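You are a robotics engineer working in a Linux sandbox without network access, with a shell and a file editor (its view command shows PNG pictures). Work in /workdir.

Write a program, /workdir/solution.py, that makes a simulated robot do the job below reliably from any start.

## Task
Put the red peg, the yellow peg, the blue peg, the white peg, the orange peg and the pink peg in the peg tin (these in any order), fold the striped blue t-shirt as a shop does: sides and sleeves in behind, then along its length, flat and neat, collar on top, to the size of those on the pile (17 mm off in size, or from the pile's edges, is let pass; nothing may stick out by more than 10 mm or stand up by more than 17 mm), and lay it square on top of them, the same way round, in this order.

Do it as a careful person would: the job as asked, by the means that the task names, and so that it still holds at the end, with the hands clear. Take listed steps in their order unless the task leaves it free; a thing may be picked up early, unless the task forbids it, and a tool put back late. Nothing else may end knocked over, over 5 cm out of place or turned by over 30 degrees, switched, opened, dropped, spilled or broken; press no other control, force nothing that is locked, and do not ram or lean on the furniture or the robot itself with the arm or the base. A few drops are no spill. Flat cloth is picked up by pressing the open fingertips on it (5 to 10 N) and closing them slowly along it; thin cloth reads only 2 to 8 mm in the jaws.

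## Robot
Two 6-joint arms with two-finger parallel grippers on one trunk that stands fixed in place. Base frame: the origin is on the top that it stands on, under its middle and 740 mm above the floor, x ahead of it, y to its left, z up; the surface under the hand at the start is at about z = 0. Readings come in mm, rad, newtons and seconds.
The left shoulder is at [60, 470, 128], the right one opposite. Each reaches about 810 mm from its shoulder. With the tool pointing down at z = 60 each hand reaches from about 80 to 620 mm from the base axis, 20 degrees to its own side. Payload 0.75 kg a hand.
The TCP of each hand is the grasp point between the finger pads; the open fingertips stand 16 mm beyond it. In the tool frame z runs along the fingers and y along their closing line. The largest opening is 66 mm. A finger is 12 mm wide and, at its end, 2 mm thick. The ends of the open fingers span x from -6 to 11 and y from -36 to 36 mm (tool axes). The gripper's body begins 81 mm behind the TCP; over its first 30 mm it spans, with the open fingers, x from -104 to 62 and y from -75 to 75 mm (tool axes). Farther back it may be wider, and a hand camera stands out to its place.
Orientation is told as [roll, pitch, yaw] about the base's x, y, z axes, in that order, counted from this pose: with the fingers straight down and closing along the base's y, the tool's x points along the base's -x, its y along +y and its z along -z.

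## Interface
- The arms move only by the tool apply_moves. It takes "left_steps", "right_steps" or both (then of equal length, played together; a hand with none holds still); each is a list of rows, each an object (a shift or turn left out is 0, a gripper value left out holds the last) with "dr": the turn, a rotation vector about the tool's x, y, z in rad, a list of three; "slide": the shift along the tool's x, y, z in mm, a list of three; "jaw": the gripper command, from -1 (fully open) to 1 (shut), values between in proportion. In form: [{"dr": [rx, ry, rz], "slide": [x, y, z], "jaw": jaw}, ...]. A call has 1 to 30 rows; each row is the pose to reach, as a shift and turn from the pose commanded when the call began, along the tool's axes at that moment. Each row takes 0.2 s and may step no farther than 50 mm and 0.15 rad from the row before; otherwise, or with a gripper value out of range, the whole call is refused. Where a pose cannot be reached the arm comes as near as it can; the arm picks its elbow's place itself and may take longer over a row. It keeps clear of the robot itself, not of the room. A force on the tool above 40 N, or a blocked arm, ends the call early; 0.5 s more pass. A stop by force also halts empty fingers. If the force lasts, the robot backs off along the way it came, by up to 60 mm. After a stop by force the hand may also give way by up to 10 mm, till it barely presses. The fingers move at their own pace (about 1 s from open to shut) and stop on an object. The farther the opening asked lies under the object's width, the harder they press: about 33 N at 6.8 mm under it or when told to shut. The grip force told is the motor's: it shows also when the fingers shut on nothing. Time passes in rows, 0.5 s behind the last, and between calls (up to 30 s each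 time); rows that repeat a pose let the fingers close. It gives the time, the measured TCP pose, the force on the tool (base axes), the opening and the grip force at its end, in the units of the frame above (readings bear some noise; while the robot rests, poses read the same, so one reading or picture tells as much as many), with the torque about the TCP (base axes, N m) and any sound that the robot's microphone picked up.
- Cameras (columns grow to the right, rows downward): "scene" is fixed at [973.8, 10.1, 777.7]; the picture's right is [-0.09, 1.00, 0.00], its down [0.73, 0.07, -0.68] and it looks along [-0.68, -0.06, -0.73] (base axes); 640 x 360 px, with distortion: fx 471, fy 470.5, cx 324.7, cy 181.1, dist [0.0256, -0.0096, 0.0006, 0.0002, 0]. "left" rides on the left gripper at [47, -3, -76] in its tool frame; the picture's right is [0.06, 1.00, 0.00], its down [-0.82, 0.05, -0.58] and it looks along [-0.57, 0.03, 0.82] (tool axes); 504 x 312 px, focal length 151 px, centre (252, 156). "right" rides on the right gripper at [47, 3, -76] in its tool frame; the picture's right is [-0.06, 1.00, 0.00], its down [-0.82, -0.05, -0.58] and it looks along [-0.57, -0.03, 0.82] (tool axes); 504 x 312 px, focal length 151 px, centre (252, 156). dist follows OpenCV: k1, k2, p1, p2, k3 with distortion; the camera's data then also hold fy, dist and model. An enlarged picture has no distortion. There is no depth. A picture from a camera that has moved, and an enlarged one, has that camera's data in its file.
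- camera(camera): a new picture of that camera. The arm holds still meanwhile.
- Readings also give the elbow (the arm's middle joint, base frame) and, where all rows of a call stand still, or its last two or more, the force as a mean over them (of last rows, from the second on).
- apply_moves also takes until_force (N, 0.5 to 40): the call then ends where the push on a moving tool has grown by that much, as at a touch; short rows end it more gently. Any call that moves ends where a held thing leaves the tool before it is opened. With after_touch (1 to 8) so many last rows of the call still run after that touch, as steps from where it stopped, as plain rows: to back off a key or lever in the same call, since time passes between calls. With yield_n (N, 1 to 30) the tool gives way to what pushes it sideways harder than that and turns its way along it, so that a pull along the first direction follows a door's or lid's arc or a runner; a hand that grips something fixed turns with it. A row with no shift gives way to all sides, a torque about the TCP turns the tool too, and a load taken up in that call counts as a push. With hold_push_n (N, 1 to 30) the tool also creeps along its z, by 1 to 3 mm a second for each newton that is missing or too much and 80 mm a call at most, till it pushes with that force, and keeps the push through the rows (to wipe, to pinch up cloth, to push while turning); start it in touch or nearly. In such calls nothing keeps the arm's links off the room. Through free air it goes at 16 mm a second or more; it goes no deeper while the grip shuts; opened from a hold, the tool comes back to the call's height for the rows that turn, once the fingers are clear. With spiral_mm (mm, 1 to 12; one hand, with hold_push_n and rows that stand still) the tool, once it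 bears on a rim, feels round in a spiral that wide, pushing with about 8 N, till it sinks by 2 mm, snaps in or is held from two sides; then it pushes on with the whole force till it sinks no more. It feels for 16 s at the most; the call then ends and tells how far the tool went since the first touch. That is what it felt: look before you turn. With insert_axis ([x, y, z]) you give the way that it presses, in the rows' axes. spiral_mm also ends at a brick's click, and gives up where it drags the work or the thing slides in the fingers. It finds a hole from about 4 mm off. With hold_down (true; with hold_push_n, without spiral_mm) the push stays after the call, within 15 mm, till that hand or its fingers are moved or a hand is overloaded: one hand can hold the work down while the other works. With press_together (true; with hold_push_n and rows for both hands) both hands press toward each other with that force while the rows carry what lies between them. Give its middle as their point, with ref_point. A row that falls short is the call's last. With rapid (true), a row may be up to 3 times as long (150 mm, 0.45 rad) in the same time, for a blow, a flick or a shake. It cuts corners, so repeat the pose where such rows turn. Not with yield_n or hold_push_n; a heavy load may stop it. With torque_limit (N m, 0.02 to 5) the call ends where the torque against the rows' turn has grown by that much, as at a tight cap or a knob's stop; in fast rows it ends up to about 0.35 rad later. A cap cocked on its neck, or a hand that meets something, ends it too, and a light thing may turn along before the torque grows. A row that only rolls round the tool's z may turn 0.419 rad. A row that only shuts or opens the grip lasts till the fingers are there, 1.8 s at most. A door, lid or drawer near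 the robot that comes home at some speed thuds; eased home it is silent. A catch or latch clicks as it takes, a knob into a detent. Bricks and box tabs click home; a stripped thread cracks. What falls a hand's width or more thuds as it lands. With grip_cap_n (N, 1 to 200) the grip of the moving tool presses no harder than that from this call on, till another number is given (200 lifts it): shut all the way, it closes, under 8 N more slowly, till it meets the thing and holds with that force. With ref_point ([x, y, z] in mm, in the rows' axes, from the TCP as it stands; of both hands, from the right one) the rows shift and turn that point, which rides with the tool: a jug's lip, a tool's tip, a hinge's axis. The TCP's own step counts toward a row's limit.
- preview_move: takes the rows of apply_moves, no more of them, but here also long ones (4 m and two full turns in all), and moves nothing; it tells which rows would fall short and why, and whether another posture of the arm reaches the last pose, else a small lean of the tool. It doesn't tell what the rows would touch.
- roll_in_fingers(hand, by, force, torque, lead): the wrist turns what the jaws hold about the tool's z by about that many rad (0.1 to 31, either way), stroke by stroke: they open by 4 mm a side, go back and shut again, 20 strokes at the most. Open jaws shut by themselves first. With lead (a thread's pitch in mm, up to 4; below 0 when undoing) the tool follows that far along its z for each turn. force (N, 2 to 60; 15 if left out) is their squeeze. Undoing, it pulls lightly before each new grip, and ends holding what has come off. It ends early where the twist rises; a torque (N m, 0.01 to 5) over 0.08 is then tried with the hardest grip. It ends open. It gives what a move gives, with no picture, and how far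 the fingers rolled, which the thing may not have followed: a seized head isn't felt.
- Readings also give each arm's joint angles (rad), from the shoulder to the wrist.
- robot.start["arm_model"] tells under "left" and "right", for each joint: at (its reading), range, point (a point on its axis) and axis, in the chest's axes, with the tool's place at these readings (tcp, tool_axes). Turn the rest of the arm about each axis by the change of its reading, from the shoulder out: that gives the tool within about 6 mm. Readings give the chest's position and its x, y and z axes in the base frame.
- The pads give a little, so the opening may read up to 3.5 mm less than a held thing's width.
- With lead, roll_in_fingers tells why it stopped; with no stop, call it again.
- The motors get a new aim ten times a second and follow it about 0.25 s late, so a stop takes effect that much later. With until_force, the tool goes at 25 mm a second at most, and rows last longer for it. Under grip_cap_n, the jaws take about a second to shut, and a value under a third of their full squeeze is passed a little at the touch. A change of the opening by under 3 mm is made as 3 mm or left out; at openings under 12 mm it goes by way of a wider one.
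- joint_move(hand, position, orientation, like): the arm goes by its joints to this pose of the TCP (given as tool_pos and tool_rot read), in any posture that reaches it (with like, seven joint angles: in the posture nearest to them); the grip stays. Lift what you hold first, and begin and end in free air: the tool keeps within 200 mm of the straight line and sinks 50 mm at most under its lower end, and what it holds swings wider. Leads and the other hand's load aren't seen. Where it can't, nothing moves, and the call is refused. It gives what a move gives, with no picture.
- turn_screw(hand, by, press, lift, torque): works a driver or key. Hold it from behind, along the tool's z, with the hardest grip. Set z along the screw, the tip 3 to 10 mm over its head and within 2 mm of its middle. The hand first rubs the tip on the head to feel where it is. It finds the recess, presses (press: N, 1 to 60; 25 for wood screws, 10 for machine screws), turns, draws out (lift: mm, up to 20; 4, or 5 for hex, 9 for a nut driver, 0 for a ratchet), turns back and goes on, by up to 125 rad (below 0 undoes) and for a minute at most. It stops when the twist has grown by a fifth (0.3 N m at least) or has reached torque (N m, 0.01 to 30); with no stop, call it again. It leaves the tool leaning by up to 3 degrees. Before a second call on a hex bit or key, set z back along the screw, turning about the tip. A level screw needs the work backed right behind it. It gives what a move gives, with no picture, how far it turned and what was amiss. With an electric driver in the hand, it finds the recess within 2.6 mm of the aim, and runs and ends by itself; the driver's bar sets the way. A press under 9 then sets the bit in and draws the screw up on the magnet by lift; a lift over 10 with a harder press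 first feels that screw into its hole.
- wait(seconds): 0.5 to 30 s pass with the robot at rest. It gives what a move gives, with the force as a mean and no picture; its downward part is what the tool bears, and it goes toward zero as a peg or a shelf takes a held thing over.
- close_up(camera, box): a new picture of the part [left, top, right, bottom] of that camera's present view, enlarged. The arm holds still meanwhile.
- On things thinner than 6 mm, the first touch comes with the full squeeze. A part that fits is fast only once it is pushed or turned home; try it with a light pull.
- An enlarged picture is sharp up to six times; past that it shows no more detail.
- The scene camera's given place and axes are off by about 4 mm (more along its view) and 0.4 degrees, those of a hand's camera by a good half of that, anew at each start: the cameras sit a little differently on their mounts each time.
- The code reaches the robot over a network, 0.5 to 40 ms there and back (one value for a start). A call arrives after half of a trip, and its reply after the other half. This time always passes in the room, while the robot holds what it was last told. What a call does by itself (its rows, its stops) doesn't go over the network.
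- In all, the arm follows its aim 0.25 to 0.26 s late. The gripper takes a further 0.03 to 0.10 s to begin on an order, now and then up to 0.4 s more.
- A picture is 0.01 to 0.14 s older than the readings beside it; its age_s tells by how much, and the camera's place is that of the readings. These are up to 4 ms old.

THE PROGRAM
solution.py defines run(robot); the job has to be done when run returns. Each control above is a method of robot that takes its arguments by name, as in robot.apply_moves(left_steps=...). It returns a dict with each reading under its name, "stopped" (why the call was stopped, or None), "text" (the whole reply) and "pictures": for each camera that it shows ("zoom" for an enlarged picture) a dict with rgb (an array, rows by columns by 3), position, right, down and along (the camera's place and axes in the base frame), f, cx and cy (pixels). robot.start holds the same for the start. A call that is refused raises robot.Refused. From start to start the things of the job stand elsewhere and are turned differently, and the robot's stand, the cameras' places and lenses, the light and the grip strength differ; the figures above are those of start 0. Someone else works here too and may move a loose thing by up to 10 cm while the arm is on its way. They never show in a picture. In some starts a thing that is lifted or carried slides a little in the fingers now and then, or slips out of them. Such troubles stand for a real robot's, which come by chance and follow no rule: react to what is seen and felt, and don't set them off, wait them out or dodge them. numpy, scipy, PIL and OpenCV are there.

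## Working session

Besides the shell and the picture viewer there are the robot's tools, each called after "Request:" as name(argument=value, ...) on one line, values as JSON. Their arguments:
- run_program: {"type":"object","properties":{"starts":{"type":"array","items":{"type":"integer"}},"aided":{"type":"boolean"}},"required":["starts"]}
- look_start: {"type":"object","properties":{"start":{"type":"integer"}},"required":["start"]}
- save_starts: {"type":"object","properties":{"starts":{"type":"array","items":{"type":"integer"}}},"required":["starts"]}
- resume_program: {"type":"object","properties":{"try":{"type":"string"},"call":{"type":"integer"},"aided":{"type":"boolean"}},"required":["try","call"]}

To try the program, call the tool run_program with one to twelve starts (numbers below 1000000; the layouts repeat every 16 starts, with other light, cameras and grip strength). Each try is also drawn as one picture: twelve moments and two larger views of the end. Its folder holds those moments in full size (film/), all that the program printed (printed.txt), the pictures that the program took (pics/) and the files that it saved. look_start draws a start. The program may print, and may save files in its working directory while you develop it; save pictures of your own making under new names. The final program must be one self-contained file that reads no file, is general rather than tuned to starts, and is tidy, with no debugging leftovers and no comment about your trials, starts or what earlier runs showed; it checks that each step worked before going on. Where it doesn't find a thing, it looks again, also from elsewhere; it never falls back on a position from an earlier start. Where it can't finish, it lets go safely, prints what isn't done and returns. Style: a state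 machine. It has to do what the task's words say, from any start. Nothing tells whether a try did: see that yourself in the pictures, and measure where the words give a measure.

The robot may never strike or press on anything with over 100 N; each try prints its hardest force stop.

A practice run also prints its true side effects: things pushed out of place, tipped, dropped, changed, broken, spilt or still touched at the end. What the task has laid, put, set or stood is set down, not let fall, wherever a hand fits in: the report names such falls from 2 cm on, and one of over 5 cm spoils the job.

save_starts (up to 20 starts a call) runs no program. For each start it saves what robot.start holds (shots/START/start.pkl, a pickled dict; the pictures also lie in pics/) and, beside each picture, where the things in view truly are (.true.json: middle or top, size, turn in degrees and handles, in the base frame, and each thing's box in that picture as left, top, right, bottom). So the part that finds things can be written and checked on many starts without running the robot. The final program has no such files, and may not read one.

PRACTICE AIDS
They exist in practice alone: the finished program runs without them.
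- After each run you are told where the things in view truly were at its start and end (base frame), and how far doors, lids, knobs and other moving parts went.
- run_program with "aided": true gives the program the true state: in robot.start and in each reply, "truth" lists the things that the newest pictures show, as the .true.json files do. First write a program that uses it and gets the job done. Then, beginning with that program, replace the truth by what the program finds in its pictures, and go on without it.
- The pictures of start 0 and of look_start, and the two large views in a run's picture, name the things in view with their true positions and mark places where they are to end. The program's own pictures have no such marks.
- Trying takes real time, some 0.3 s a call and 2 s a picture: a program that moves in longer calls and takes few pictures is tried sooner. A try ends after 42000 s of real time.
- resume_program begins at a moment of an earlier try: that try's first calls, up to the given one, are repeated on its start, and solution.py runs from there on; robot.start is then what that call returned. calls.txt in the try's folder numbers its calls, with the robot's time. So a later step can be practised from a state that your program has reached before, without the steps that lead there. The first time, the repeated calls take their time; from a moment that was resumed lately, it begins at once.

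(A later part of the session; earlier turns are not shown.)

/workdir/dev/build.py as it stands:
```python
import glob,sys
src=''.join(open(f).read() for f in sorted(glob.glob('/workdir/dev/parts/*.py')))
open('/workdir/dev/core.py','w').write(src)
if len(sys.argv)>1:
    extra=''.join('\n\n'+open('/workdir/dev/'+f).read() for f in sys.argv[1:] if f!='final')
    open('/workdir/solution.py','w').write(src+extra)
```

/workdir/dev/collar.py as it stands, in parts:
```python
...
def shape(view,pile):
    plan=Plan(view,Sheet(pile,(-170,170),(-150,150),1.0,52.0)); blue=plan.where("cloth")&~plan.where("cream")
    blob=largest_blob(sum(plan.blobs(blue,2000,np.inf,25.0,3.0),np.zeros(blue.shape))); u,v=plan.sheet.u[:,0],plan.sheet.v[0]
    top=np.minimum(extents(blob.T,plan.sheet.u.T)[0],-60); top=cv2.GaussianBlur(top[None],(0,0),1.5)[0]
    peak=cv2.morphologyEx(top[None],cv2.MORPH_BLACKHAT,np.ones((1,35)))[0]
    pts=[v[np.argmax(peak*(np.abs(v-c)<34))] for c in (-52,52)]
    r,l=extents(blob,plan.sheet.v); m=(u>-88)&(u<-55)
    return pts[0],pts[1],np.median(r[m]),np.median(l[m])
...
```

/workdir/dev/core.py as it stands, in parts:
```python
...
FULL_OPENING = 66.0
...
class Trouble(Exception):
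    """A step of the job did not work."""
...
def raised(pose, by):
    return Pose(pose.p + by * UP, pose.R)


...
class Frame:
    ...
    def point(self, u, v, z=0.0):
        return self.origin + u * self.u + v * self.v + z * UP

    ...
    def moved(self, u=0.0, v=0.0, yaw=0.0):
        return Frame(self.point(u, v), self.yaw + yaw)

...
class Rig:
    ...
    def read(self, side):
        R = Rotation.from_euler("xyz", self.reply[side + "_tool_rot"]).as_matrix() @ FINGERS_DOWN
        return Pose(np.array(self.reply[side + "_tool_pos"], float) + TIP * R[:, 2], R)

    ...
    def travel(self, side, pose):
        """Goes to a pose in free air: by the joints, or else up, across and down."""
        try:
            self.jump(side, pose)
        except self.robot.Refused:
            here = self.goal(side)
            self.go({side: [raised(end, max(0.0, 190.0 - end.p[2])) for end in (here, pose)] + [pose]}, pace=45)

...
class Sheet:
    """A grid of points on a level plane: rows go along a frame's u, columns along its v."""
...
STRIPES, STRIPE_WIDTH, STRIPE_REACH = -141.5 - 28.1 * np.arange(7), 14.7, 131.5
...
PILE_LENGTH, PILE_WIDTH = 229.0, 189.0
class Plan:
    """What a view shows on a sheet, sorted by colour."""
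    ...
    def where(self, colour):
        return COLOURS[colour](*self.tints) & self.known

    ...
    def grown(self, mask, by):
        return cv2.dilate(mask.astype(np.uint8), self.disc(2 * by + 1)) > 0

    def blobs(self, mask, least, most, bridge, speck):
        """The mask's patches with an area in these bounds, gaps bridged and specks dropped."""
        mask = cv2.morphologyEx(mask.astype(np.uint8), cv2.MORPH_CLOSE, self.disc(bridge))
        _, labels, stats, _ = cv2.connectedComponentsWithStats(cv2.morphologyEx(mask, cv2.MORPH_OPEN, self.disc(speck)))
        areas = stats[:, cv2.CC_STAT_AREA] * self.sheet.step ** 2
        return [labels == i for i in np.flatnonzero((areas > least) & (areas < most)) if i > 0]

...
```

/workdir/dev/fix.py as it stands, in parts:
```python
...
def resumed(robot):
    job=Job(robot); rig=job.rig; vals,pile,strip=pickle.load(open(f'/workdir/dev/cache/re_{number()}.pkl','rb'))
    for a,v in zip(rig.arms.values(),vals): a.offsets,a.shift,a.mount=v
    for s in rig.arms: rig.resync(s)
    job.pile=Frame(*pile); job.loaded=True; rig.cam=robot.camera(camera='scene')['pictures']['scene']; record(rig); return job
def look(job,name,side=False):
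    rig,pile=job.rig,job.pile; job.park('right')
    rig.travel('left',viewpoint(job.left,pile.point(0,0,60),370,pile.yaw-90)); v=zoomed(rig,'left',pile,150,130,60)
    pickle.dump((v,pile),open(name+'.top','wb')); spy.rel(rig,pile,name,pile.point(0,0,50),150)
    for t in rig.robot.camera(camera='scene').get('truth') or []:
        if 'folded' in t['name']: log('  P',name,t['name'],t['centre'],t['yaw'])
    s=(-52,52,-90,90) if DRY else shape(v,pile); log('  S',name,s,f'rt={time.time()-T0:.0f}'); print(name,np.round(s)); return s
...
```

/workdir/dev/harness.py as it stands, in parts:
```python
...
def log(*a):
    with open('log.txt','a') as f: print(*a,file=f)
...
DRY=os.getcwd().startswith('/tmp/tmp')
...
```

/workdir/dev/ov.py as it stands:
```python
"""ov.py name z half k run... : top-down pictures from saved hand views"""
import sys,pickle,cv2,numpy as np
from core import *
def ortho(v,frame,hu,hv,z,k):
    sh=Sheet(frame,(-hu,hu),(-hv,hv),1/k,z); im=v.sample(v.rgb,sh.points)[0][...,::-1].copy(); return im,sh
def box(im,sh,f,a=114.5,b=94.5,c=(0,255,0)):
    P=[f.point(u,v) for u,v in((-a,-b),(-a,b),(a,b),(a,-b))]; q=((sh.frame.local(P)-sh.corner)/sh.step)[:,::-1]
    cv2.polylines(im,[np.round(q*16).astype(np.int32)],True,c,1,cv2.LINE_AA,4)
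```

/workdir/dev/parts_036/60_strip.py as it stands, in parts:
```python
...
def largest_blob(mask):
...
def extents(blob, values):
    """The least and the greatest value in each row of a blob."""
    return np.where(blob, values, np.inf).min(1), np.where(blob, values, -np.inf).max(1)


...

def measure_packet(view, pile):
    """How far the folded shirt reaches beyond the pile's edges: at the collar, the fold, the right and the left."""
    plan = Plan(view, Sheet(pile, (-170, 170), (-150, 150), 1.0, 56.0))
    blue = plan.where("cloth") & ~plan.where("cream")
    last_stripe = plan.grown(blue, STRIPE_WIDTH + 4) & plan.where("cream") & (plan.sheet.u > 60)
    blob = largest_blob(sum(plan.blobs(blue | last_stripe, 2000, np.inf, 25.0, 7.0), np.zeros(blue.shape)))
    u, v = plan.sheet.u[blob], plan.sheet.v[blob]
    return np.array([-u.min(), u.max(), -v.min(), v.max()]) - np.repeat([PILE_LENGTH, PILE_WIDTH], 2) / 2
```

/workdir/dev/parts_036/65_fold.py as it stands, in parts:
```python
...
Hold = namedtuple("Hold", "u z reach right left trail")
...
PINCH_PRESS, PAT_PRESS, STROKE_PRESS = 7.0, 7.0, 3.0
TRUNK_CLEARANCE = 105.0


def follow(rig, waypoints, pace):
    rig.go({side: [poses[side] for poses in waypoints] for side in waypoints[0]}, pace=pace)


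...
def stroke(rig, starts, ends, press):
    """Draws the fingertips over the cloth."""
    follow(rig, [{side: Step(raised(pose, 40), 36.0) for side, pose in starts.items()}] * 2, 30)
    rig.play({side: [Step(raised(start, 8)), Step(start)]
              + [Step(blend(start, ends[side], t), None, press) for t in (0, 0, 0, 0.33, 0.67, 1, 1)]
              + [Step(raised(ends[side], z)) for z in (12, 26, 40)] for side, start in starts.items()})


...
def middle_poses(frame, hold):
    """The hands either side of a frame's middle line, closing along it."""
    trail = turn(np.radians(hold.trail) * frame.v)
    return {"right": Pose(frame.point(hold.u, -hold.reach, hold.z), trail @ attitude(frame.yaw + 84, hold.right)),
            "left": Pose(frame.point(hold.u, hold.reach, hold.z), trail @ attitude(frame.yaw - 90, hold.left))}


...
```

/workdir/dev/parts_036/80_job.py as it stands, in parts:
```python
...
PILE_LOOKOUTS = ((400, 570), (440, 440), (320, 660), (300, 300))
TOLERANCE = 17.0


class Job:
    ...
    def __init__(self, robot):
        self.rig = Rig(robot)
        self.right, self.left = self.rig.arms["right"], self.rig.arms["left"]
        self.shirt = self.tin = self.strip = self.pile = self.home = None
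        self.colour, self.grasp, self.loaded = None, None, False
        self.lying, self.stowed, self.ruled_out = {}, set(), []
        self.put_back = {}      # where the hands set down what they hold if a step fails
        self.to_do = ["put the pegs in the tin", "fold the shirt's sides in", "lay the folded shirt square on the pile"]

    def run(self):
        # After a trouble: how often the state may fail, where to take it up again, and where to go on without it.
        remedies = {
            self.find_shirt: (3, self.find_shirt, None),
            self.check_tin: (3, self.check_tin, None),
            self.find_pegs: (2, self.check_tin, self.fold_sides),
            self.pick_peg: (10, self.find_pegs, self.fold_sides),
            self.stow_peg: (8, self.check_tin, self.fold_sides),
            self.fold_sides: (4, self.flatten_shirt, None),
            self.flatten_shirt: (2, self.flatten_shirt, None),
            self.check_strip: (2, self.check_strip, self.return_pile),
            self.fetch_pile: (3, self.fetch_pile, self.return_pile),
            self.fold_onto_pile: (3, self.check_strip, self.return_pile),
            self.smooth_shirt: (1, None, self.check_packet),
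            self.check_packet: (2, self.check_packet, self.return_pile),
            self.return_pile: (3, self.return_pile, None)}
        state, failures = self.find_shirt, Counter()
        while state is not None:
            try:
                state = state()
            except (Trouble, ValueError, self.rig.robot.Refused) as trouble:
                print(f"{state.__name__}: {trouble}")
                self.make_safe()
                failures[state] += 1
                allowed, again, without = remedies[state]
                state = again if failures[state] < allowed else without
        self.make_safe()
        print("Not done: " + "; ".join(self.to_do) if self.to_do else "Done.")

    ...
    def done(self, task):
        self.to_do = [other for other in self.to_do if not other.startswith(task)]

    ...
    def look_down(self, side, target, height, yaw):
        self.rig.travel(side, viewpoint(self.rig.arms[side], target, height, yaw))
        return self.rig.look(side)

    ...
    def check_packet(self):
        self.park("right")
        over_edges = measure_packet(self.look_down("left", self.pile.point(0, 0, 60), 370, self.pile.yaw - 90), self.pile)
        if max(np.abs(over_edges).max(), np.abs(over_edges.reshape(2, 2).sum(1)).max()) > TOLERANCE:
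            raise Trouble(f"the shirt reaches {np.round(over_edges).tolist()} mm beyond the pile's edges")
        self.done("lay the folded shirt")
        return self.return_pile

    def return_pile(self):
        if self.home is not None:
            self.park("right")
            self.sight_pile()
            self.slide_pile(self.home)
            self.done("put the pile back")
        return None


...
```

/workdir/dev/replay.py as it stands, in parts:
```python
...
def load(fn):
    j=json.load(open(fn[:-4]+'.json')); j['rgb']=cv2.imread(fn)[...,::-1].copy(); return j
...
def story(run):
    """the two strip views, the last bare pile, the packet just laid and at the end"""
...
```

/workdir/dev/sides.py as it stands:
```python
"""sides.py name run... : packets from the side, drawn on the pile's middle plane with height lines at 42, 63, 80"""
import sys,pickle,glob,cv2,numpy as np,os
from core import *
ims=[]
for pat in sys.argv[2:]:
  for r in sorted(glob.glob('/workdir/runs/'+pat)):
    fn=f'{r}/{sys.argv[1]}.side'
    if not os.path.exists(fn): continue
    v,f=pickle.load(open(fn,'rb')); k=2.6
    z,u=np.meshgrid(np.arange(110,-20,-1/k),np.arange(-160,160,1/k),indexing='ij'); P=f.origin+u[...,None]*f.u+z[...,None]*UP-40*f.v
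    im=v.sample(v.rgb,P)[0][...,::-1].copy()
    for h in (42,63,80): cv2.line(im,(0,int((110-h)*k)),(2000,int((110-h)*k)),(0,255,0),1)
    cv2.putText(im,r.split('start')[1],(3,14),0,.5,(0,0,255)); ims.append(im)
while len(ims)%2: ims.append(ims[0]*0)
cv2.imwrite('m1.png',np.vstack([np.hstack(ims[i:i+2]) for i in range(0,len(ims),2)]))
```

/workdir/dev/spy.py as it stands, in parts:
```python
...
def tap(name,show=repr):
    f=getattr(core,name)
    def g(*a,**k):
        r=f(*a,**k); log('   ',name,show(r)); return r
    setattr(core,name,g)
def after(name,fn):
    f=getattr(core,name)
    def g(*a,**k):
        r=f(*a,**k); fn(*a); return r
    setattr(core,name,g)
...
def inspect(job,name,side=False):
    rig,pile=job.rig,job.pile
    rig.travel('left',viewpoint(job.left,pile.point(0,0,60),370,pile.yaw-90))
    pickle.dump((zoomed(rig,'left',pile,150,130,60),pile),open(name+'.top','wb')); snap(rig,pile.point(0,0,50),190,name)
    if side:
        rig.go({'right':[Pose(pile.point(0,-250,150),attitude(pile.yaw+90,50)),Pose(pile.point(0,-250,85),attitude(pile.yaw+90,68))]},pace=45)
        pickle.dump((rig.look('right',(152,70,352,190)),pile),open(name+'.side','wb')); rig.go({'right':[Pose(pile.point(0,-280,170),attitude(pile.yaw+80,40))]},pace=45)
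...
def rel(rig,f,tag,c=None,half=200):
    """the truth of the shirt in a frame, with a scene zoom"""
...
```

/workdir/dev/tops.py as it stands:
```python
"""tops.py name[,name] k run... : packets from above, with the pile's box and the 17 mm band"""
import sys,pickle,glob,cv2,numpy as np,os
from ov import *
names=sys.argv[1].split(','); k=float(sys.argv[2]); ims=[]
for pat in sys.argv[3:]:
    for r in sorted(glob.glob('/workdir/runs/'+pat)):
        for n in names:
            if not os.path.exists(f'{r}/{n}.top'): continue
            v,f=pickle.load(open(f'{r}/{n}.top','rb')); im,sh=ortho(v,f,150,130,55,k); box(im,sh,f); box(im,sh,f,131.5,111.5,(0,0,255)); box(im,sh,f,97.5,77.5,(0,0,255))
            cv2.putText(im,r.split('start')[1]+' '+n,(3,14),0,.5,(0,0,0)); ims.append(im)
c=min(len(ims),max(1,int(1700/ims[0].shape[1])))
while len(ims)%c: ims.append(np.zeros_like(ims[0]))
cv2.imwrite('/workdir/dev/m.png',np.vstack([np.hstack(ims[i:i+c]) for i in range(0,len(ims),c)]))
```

```bash
cd /workdir/dev; grep -v "view\|  P " ../runs/039_start3016/log.txt; set -f; python3 tops.py b,c,d 1.9 '039_*'
```

```text
  stroked t=261.9 rt=107 l p=[199.8 294.   94.4] e=[-0.3 -0.4  1.4] er=[-0.3 -0.1  0.2] F=[-0.4 -1.1 -5.7] w=36.0
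  stroked t=261.9 rt=107 r p=[201.2 191.   89.4] e=[ 0.3 -0.4 -3.6] er=[-0.2 -0.2 -0.2] F=[ 1.8  0.1 -6.1] w=35.8
  R b top 81.0 own [[-85, -17, 49], [-94, 31, 45], [-37, 8, 54], [-59, 44, 60]] neck [-102, 5, 43] cor [[101, -71], [93, 92], [-105, 80], [-82, -98]]
  S b (np.float64(-44.0), np.float64(58.0), np.float64(-94.0), np.float64(86.0)) rt=127
  stroked t=276.2 rt=235 l p=[199.8 293.2  95. ] e=[-0.3 -1.2  2. ] er=[-0.3 -0.3  0.2] F=[-0.9  0.2 -6. ] w=36.0
  stroked t=276.2 rt=235 r p=[201.8 190.7  89.2] e=[ 0.9 -0.7 -3.8] er=[-0.3 -0.  -0.1] F=[ 2.6  0.9 -5.1] w=35.8
  R c top 80.0 own [[-86, -1, 49], [-95, 52, 45], [-39, 26, 52], [-61, 64, 58]] neck [-105, 26, 43] cor [[90, -63], [95, 102], [-105, 102], [-82, -80]]
  S c (np.float64(-25.0), np.float64(79.0), np.float64(-77.0), np.float64(106.0)) rt=253
  stroked t=290.2 rt=355 l p=[234.6 303.3  98.5] e=[-0.5 -1.3  1.5] er=[-0.4 -0.3  0.2] F=[-0.5 -0.8 -6.1] w=36.0
  stroked t=290.2 rt=355 r p=[234.5 196.4  93. ] e=[-1.3 -0.3 -4. ] er=[-0.3  0.2  0.2] F=[-0.2 -0.2 -5.5] w=35.8
  R d top 83.0 own [[-86, 10, 48], [-97, 62, 46], [-39, 35, 53], [-63, 75, 59]] neck [-108, 38, 43] cor [[91, -49], [95, 113], [-114, 106], [-87, -68]]
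  S d (np.float64(-19.0), np.float64(85.0), np.float64(-66.0), np.float64(118.5)) rt=373
```

View /workdir/dev/m.png

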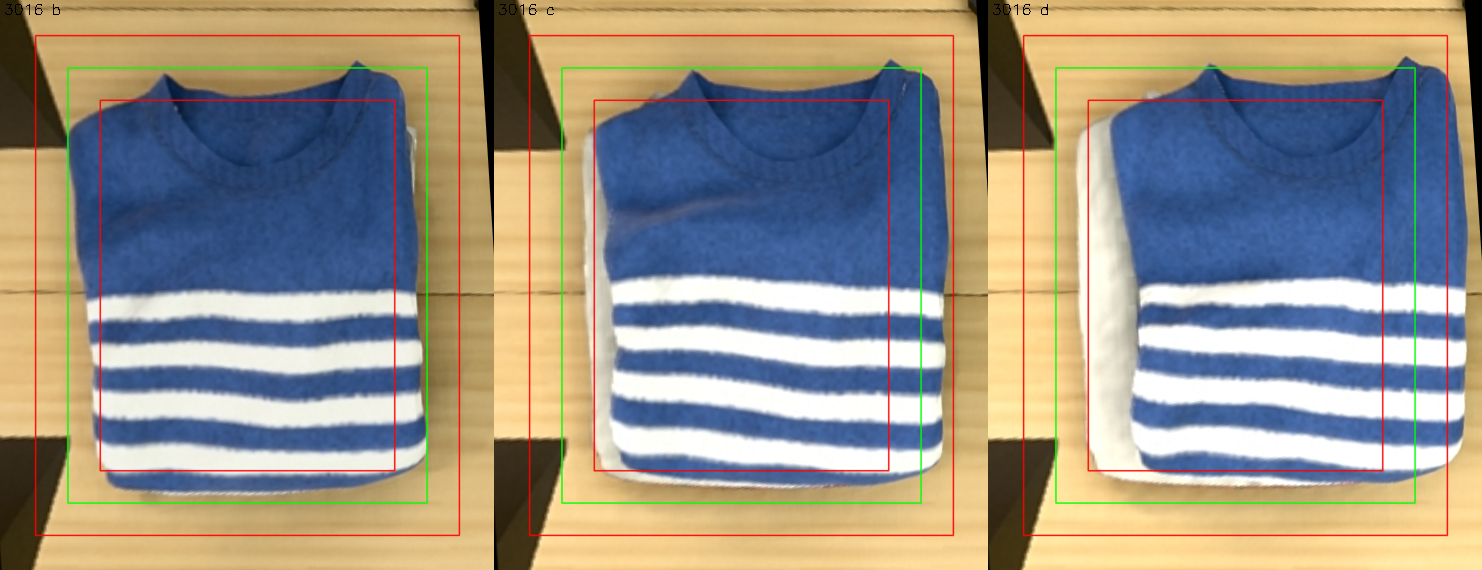

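```bash
cd /workdir/dev; python3 - <<'EOF'
import re
def sub(fn,a,b):
    s=open(fn).read(); assert s.count(a)==1,(fn,a); open(fn,'w').write(s.replace(a,b))
s=open('parts/60_strip.py').read(); i=s.index('def measure_packet')
open('parts/60_strip.py','w').write(s[:i]+'''# The folded shirt on the pile: how far it reaches beyond the pile's edges, all round and at the two shoulders,
# how far its collar end lies to the left of the pile's middle, and how much of its collar is lost in a pleat.
Packet = namedtuple("Packet", "over_edges at_shoulders aside pleat")
COLLAR_SPAN, SHOULDER_LINE = 103.0, -72.0


def measure_packet(view, pile):
    plan = Plan(view, Sheet(pile, (-170, 170), (-150, 150), 1.0, 56.0))
    u, v = plan.sheet.u, plan.sheet.v
    blue = plan.where("cloth") & ~plan.where("cream")
    last_stripe = plan.grown(blue, STRIPE_WIDTH + 4) & plan.where("cream") & (u > 60)
    blob = largest_blob(sum(plan.blobs(blue | last_stripe, 2000, np.inf, 25.0, 7.0), np.zeros(blue.shape)))
    reach = np.array([-u[blob].min(), u[blob].max(), -v[blob].min(), v[blob].max()])
    shoulders = np.array([np.median(edge[np.abs(u[:, 0] - SHOULDER_LINE) < 16]) for edge in extents(blob, v)])
    if not np.isfinite(shoulders).all():
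        raise Trouble("the shirt does not cover the pile")
    top_edge = cv2.GaussianBlur(np.minimum(extents(blob.T, u.T)[0], -60.0)[None], (0, 0), 1.5)
    peaks = cv2.morphologyEx(top_edge, cv2.MORPH_BLACKHAT, np.ones((1, 35)))[0]
    collar = np.array([v[0, np.argmax((peaks + 1) * (np.abs(v[0] - shoulders.mean() - offset) < 24))]
                       for offset in (-COLLAR_SPAN / 2, COLLAR_SPAN / 2)])
    return Packet(reach - np.repeat([PILE_LENGTH, PILE_WIDTH], 2) / 2, shoulders * (-1, 1) - PILE_WIDTH / 2,
                  0.7 * shoulders.mean() + 0.3 * collar.mean(), max(COLLAR_SPAN - np.ptp(collar), 0.0))
''')
open('parts/65_fold.py','a').write('''

def square_packet(rig, pile, packet):
    """Draws the shirt's collar end over the pile's middle, the hands parting to take a pleat out; then pats it."""
    shift, spread = np.clip(-packet.aside / STROKE_YIELD, -25.0, 25.0), 2.0 + min(packet.pleat, 8.0) / 2
    starts, ends = (middle_poses(pile.moved(v=v), Hold(SHOULDER_LINE, 53, reach, 39, 35, 0))
                    for v, reach in ((packet.aside, 48), (packet.aside + shift, 48 + spread)))
    for side, pose in starts.items():
        rig.travel(side, raised(pose, 100))
    stroke(rig, starts, ends, STROKE_PRESS)
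    pat(rig, [middle_poses(pile, Hold(-40, 57, reach, lean, lean - 3, 0)) for reach, lean in ((62, 30), (30, 43))], FULL_OPENING)
    follow(rig, [middle_poses(pile, Hold(-20, 170, 90, 30, 26, 0))], 45)
''')
sub('parts/65_fold.py',"TRUNK_CLEARANCE = 105.0\n","STROKE_YIELD = 0.72     # the share of a stroke that the folded shirt follows\nTRUNK_CLEARANCE = 105.0\n")
sub('parts/80_job.py',"TOLERANCE = 17.0\n","TOLERANCE, MOST_ASIDE, MOST_PLEAT, MOST_SQUARINGS = 17.0, 6.0, 4.0, 2\n")
sub('parts/80_job.py',"self.shirt = self.tin = self.strip = self.pile = self.home = None\n        self.colour, self.grasp, self.loaded = None, None, False",
 "self.shirt = self.tin = self.strip = self.packet = self.pile = self.home = None\n        self.colour, self.grasp, self.loaded, self.squarings = None, None, False, 0")
sub('parts/80_job.py',"            self.check_packet: (2, self.check_packet, self.return_pile),\n","            self.check_packet: (2, self.check_packet, self.return_pile),\n            self.square_shirt: (1, None, self.check_packet),\n")
s=open('parts/80_job.py').read(); i=s.index("        over_edges = measure_packet"); j=s.index("    def return_pile")
open('parts/80_job.py','w').write(s[:i]+'''        view = self.look_down("left", self.pile.point(0, 0, 60), 370, self.pile.yaw - 90)
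        packet = self.packet = measure_packet(view, self.pile)
        if (abs(packet.aside) > MOST_ASIDE or packet.pleat > MOST_PLEAT) and self.squarings < MOST_SQUARINGS:
            return self.square_shirt
        edges = np.r_[packet.over_edges, packet.at_shoulders]
        if np.abs(np.r_[edges, packet.over_edges.reshape(2, 2).sum(1)]).max() > TOLERANCE:
            raise Trouble(f"the shirt reaches {np.round(edges).tolist()} mm beyond the pile's edges")
        self.done("lay the folded shirt")
        return self.return_pile

    def square_shirt(self):
        self.squarings += 1
        square_packet(self.rig, self.pile, self.packet)
        return self.check_packet

'''+s[j:])
EOF
python3 build.py; cat > packets.py <<'EOF'
import sys,glob,pickle,os,numpy as np
from core import *
from replay import story
from collar import shape
for pat in sys.argv[1:]:
    for r in sorted(glob.glob('/workdir/runs/'+pat)):
        if os.path.exists(f'{r}/p3.top'): v,f=pickle.load(open(f'{r}/p3.top','rb'))
        else:
            _,_,f,L=story(r)
            if not L: continue
            v=L[0][0]
        p=measure_packet(v,f); a,b,c,d=shape(v,f)
        print(r.split('/')[-1].ljust(14),f'{p.aside:6.1f} {p.pleat:4.0f}',p.at_shoulders,f'| {.3*(a+b)/2+.7*(c+d)/2:6.1f} {104-b+a:4.0f}','*' if abs(p.aside)>6 or p.pleat>4 else '')
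EOF
set -f; python3 packets.py '033_*' '034_start200[4-9]' '034_start201[01345]' '035_*' '036_*' '037_*'
```

```text
033_start1008     9.4    0 [-10.5   6.5] |    8.7    0 *
033_start1009    -5.0    0 [ 0.5 -7.5] |   -5.9    1 
033_start1010     9.3    3 [-5.5  6.5] |    8.4    3 *
033_start1012     4.9    0 [-6.5 -0.5] |    4.4    0 
033_start1016     2.2    0 [-0.5 -4.5] |    1.7   -1 
033_start1018    11.1    1 [-12.5  11.5] |   10.8    0 *
033_start1019    -4.2    0 [-1.5 -8.5] |   -5.2    0 
033_start1021     1.3    0 [-3.5 -4.5] |    1.1   -2 
033_start1022   -13.7    0 [ 17.5 -16.5] |  -14.0   -1 *
033_start1023    -2.6    0 [ -2.5 -10.5] |   -3.1   -2 
033_start12       1.9    1 [-12.5  -9.5] |    1.1    1 
033_start3        7.9    0 [-12.5   4.5] |    7.0    0 *
034_start2004     7.5    2 [-14.5  -5.5] |    7.5    1 *
034_start2005     0.5    0 [-8.5 -4.5] |   -0.2   -2 
034_start2006     5.5    0 [-12.5  -4.5] |    4.6   -1 
034_start2007     4.7    0 [-11.5  -1.5] |    4.4   -1 
034_start2008    -1.1    0 [3.5 3.5] |   -1.9    0 
034_start2009    -0.7    2 [ 2.5 -9.5] |   -1.3    1 
034_start2010    -3.2    0 [  1.5 -11.5] |   -3.3    0 
034_start2011    -1.5    0 [-5.5 -9.5] |   -2.0    0 
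034_start2013    -2.6    0 [-2.5 -6.5] |   -3.6   -2 
034_start2014    -4.4    3 [  4.5 -11.5] |   -5.2    3 
034_start2015    11.6    0 [-8.5  5.5] |   11.3   -1 *
035_start1016    -0.9    0 [ -4.5 -10.5] |   -1.7   -1 
035_start1018     0.1    1 [-3.5 -1.5] |   -0.5    0 
035_start1019   -10.6    4 [  0.5 -16.5] |  -11.4    4 *
035_start1022    -3.6    0 [-0.5 -7.5] |   -4.0    0 
035_start2004     4.7    0 [2.5 3.5] |    3.9    0 
035_start2008    -2.9    6 [ -0.5 -14.5] |   -3.3    7 *
035_start2009     2.9    0 [-8.5 -4.5] |    2.2   -2 
035_start2010    -0.1    5 [-6.5 -8.5] |   -0.4    4 *
035_start2012     0.1    0 [-3.5 -4.5] |   -0.2    0 
035_start2013     4.9    1 [-12.5   1.5] |    3.9    0 
035_start2014    -3.0    1 [ -7.5 -13.5] |   -3.7    0 
035_start2015     7.5    0 [-12.5   2.5] |    7.1    1 *
036_start3008     2.3    0 [-1.5 -0.5] |    1.6   -1 
036_start3009    -1.2    4 [-8.5 -6.5] |   -1.7    4 
036_start3010    -5.8    0 [ 1.5 -7.5] |   -6.3   -1 
036_start3011    -1.3    1 [-5.5 -7.5] |   -1.9    0 
036_start3012     2.3    0 [-8.5 -4.5] |    1.6    0 
036_start3013     3.4    0 [-9.5 -3.5] |    3.0   -4 
036_start3014    -3.4    0 [ -2.5 -10.5] |   -4.0   -1 
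036_start3015   -10.6    0 [ 8.5 -5.5] |  -11.1   -3 *
036_start3020    11.8    0 [-14.5   9.5] |   11.3    0 *
036_start3021   -11.2    0 [  3.5 -16.5] |  -11.3   -1 *
036_start3022    -1.8    0 [-4.5 -8.5] |   -2.7   -2 
036_start3023     8.2    0 [-9.5 13.5] |    7.5   -1 *
037_start3016   -12.5   10 [  0.5 -25.5] |  -13.5    9 *
037_start3017     0.1    0 [-2.5 -3.5] |   -0.4    0 
037_start3018    12.4    0 [-11.5   6.5] |   11.9    0 *
037_start3019    -7.9    0 [ -3.5 -17.5] |   -8.0   -1 *
```

```bash
cd /workdir/dev; cat > ../solution.py <<'EOF'
import sys; sys.path.insert(0,'/workdir/dev')
from fix import *
@guarded
def run(robot):
    job=resumed(robot); spy.tap('measure_packet',str); spy.after('stroke',lambda rig,*a:spy.rel(rig,job.pile,'stroked',job.pile.point(0,0,50),150))
    if DRY:
        n=[0]
        def fake(*a): n[0]+=1; return Packet(np.zeros(4),np.zeros(2),[-14,14,0][n[0]-1],3)
        core.measure_packet=fake
    state=job.check_packet
    while state!=job.return_pile: log(state.__name__); state=state()
    look(job,'b'); spy.inspect(job,'c',True); print(job.to_do)
EOF
python3 dry.py 3016
```

```text
b [-52  52 -90  90]
['put the pegs in the tin', "fold the shirt's sides in"]
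3016 ok 37 calls 52 s 12 pics /tmp/tmph45wlo2i_start3016
```

Request:
resume_program(try="037_start3016", call=168, aided=true)

```text
start 3016: the program ran to its end; ended at 306 s after 39 calls; force stops 0; side effects: wl pile was pushed out of place; picture: runs/040_start3016/film.png
truly, at the start (base frame, mm): peg middle [578.0, -233.0, 8.0], turned -96.0 degrees; tin top [223.0, -184.0, 4.0], turned 65.0 degrees; peg middle [573.0, -118.0, 8.0], turned 10.0 degrees; peg middle [514.0, -232.0, 8.0], turned 73.0 degrees; peg middle [383.0, -81.0, 8.0], turned 101.0 degrees; peg middle [366.0, -192.0, 8.0], turned -80.0 degrees; peg middle [479.0, -96.0, 8.0], turned 62.0 degrees; striped blue t-shirt middle [334.0, 200.0, 2.0], its own corners (two of the hem, then the upper outer ends) [[565.0, 33.0, 2.0], [566.0, 366.0, 2.0], [219.0, 452.0, 3.0], [219.0, -52.0, 3.0]], the middle of its top edge [131.0, 200.0, 2.0], 100% lying open; peg tin middle [223.0, -184.0, 25.0], turned 65.0 degrees
truly, at the end (base frame, mm): peg middle [214.0, -201.0, 29.0], turned 155.0 degrees; tin top [223.0, -184.0, 4.0], turned 65.0 degrees; peg middle [243.0, -171.0, 29.0], turned -24.0 degrees; peg middle [211.0, -178.0, 12.0], turned 66.0 degrees; peg middle [266.0, -202.0, 12.0], turned 66.0 degrees; peg middle [184.0, -169.0, 12.0], turned -113.0 degrees; peg middle [239.0, -190.0, 12.0], turned 65.0 degrees; striped blue t-shirt middle [275.0, 239.0, 55.0], its own corners (two of the hem, then the upper outer ends) [[186.0, 216.0, 50.0], [176.0, 258.0, 48.0], [233.0, 241.0, 55.0], [208.0, 275.0, 61.0]], the middle of its top edge [162.0, 240.0, 43.0], 26% lying open; peg tin middle [223.0, -184.0, 25.0], turned 65.0 degrees; folded cream t-shirt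 middle [272.0, 241.0, 31.0], turned 90.0 degrees; folded red t-shirt middle [274.0, 236.0, 10.0], turned 89.0 degrees
b [-50.  54. -99.  77.]
['put the pegs in the tin', "fold the shirt's sides in"]
```

```bash
cd /workdir/dev; grep -v "view\|  P " ../runs/040_start3016/log.txt; set -f; python3 tops.py b 1.9 '040_*'; python3 sides.py c '040_*'; python3 -c "
import cv2,numpy as np
a=cv2.imread('m.png');b=cv2.imread('m1.png')[:,:840]; b=np.vstack([b,np.zeros((a.shape[0]-b.shape[0],840,3),np.uint8)]); cv2.imwrite('m.png',np.hstack([a,b]))"
```

```text
check_packet
    measure_packet Packet(over_edges=array([ 0.5,  0.5,  3.5, -1.5]), at_shoulders=array([  0.5, -26.5]), aside=np.float64(-12.899999999999999), pleat=np.float64(8.0))
square_shirt
  R stroked top 80.0 own [[-85, -26, 48], [-95, 18, 50], [-38, -2, 55], [-61, 33, 62]] neck [-105, -4, 43] cor [[105, -74], [89, 90], [-109, 66], [-86, -103]]
check_packet
    measure_packet Packet(over_edges=array([ 0.5, -1.5,  1.5, -0.5]), at_shoulders=array([  1.5, -18.5]), aside=np.float64(-6.85), pleat=np.float64(0.0))
square_shirt
  R stroked top 78.0 own [[-85, -24, 50], [-94, 17, 48], [-38, -1, 55], [-61, 34, 61]] neck [-108, 0, 43] cor [[103, -74], [88, 91], [-111, 70], [-87, -103]]
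check_packet
    measure_packet Packet(over_edges=array([ 1.5, -2.5,  1.5,  0.5]), at_shoulders=array([  1.5, -16.5]), aside=np.float64(-5.4), pleat=np.float64(1.0))
  R b top 77.0 own [[-85, -25, 50], [-94, 17, 48], [-38, -1, 55], [-62, 34, 61]] neck [-109, -1, 43] cor [[103, -75], [87, 92], [-112, 69], [-88, -105]]
  S b (np.float64(-50.0), np.float64(54.0), np.float64(-99.0), np.float64(77.0)) rt=541
  T c top 77.0 open 0.26 own [[186, 216, 50], [176, 258, 48], [233, 241, 55], [208, 275, 61]] neck [162.0, 240.0, 43.0] c [275.0, 239.0, 55.0] cor [[374, 168], [357, 335], [158, 310], [183, 136]] 
```

View /workdir/dev/m.png

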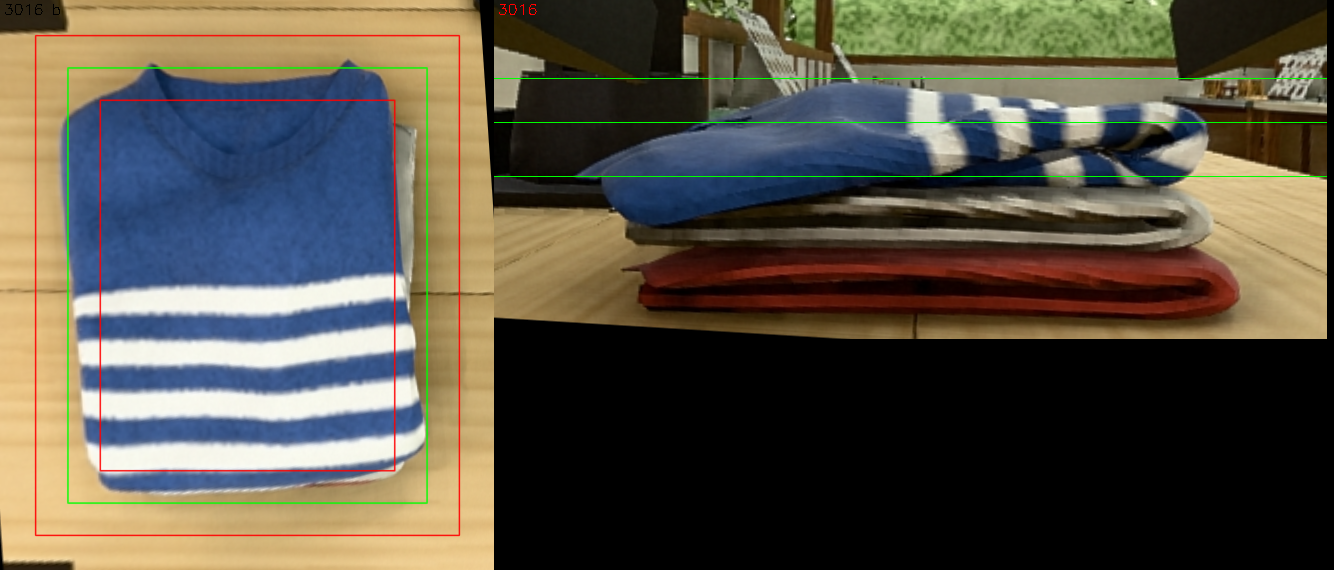

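```bash
cd /workdir/dev; python3 - <<'EOF'
def sub(fn,a,b):
    s=open(fn).read(); assert s.count(a)==1,(fn,a); open(fn,'w').write(s.replace(a,b))
sub('parts/65_fold.py',"STROKE_YIELD = 0.72     # the share of a stroke that the folded shirt follows\n",
 "STROKE_SLACK, STROKE_YIELD = 8.0, 0.85      # the folded shirt follows a stroke after so many mm, and then by this share\n")
sub('parts/65_fold.py','''    shift, spread = np.clip(-packet.aside / STROKE_YIELD, -25.0, 25.0), 2.0 + min(packet.pleat, 8.0) / 2
    starts, ends = (middle_poses(pile.moved(v=v), Hold(SHOULDER_LINE, 53, reach, 39, 35, 0))
                    for v, reach in ((packet.aside, 48), (packet.aside + shift, 48 + spread)))
''','''    shift = -np.sign(packet.aside) * min(STROKE_SLACK + abs(packet.aside) / STROKE_YIELD, 28.0)
    spread = 2.0 + min(packet.pleat, 8.0) / 3
    starts, ends = (middle_poses(pile.moved(v=packet.aside + share * shift), Hold(SHOULDER_LINE, 53, reach, 39, 35, 0))
                    for share, reach in ((-0.35, 48), (0.65, 48 + spread)))
''')
EOF
python3 build.py; python3 dry.py 3016 && python3 build.py final; cp ../solution.py sol_041.py; diff sol_036.py sol_041.py; awk 'length>125' ../solution.py | head
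```

```text
b [-52  52 -90  90]
['put the pegs in the tin', "fold the shirt's sides in"]
3016 ok 37 calls 52 s 12 pics /tmp/tmpeyyp9goz_start3016
924a925,930
> # The folded shirt on the pile: how far it reaches beyond the pile's edges, all round and at the two shoulders,
> # how far its collar end lies to the left of the pile's middle, and how much of its collar is lost in a pleat.
> Packet = namedtuple("Packet", "over_edges at_shoulders aside pleat")
> COLLAR_SPAN, SHOULDER_LINE = 103.0, -72.0
> 
> 
926d931
<     """How far the folded shirt reaches beyond the pile's edges: at the collar, the fold, the right and the left."""
927a933
>     u, v = plan.sheet.u, plan.sheet.v
929c935
<     last_stripe = plan.grown(blue, STRIPE_WIDTH + 4) & plan.where("cream") & (plan.sheet.u > 60)
---
>     last_stripe = plan.grown(blue, STRIPE_WIDTH + 4) & plan.where("cream") & (u > 60)
931,932c937,946
<     u, v = plan.sheet.u[blob], plan.sheet.v[blob]
<     return np.array([-u.min(), u.max(), -v.min(), v.max()]) - np.repeat([PILE_LENGTH, PILE_WIDTH], 2) / 2
---
>     reach = np.array([-u[blob].min(), u[blob].max(), -v[blob].min(), v[blob].max()])
>     shoulders = np.array([np.median(edge[np.abs(u[:, 0] - SHOULDER_LINE) < 16]) for edge in extents(blob, v)])
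>     if not np.isfinite(shoulders).all():
>         raise Trouble("the shirt does not cover the pile")
>     top_edge = cv2.GaussianBlur(np.minimum(extents(blob.T, u.T)[0], -60.0)[None], (0, 0), 1.5)
>     peaks = cv2.morphologyEx(top_edge, cv2.MORPH_BLACKHAT, np.ones((1, 35)))[0]
>     collar = np.array([v[0, np.argmax((peaks + 1) * (np.abs(v[0] - shoulders.mean() - offset) < 24))]
>                        for offset in (-COLLAR_SPAN / 2, COLLAR_SPAN / 2)])
>     return Packet(reach - np.repeat([PILE_LENGTH, PILE_WIDTH], 2) / 2, shoulders * (-1, 1) - PILE_WIDTH / 2,
>                   0.7 * shoulders.mean() + 0.3 * collar.mean(), max(COLLAR_SPAN - np.ptp(collar), 0.0))
957a972
> STROKE_SLACK, STROKE_YIELD = 8.0, 0.85      # the folded shirt follows a stroke after so many mm, and then by this share
1076a1092,1104
> def square_packet(rig, pile, packet):
>     """Draws the shirt's collar end over the pile's middle, the hands parting to take a pleat out; then pats it."""
>     shift = -np.sign(packet.aside) * min(STROKE_SLACK + abs(packet.aside) / STROKE_YIELD, 28.0)
>     spread = 2.0 + min(packet.pleat, 8.0) / 3
>     starts, ends = (middle_poses(pile.moved(v=packet.aside + share * shift), Hold(SHOULDER_LINE, 53, reach, 39, 35, 0))
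>                     for share, reach in ((-0.35, 48), (0.65, 48 + spread)))
>     for side, pose in starts.items():
>         rig.travel(side, raised(pose, 100))
>     stroke(rig, starts, ends, STROKE_PRESS)
>     pat(rig, [middle_poses(pile, Hold(-40, 57, reach, lean, lean - 3, 0)) for reach, lean in ((62, 30), (30, 43))], FULL_OPENING)
>     follow(rig, [middle_poses(pile, Hold(-20, 170, 90, 30, 26, 0))], 45)
> 
> 
1084c1112
< TOLERANCE = 17.0
---
> TOLERANCE, MOST_ASIDE, MOST_PLEAT, MOST_SQUARINGS = 17.0, 6.0, 4.0, 2
1093,1094c1121,1122
<         self.shirt = self.tin = self.strip = self.pile = self.home = None
<         self.colour, self.grasp, self.loaded = None, None, False
---
>         self.shirt = self.tin = self.strip = self.packet = self.pile = self.home = None
>         self.colour, self.grasp, self.loaded, self.squarings = None, None, False, 0
1113a1142
>             self.square_shirt: (1, None, self.check_packet),
1386,1388c1415,1421
<         over_edges = measure_packet(self.look_down("left", self.pile.point(0, 0, 60), 370, self.pile.yaw - 90), self.pile)
<         if max(np.abs(over_edges).max(), np.abs(over_edges.reshape(2, 2).sum(1)).max()) > TOLERANCE:
<             raise Trouble(f"the shirt reaches {np.round(over_edges).tolist()} mm beyond the pile's edges")
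---
>         view = self.look_down("left", self.pile.point(0, 0, 60), 370, self.pile.yaw - 90)
>         packet = self.packet = measure_packet(view, self.pile)
>         if (abs(packet.aside) > MOST_ASIDE or packet.pleat > MOST_PLEAT) and self.squarings < MOST_SQUARINGS:
>             return self.square_shirt
>         edges = np.r_[packet.over_edges, packet.at_shoulders]
>         if np.abs(np.r_[edges, packet.over_edges.reshape(2, 2).sum(1)]).max() > TOLERANCE:
>             raise Trouble(f"the shirt reaches {np.round(edges).tolist()} mm beyond the pile's edges")
1390a1424,1428
> 
>     def square_shirt(self):
>         self.squarings += 1
>         square_packet(self.rig, self.pile, self.packet)
>         return self.check_packet
    start, end = (Pose(shirt.point(SMOOTHING_SPOTS[side], v, 3), attitude(shirt.yaw, SIDE_LEANS[side])) for v in (-127, -160))
                + [Step(pose, None, PAT_PRESS * share) for share in (0, 0.5, 1, 1)] + [Step(raised(pose, z)) for z in (12, 35)])
    pat(rig, [middle_poses(pile, Hold(-40, 57, reach, lean, lean - 3, 0)) for reach, lean in ((62, 30), (30, 43))], FULL_OPENING)
        routes = {side: [at_height(rig.goal(side), max(rig.goal(side).p[2], CARRY_HEIGHT)), at_height(pose, CARRY_HEIGHT)] * far
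        moves = [lambda: rig.go(routes), lambda: rig.play({side: [Step(rig.goal(side), 42.0)] for side in held})] if held else []
        moves.append(lambda: rig.go({side: [at_height(rig.goal(side), max(rig.goal(side).p[2], 150.0))] for side in rig.arms}))
```

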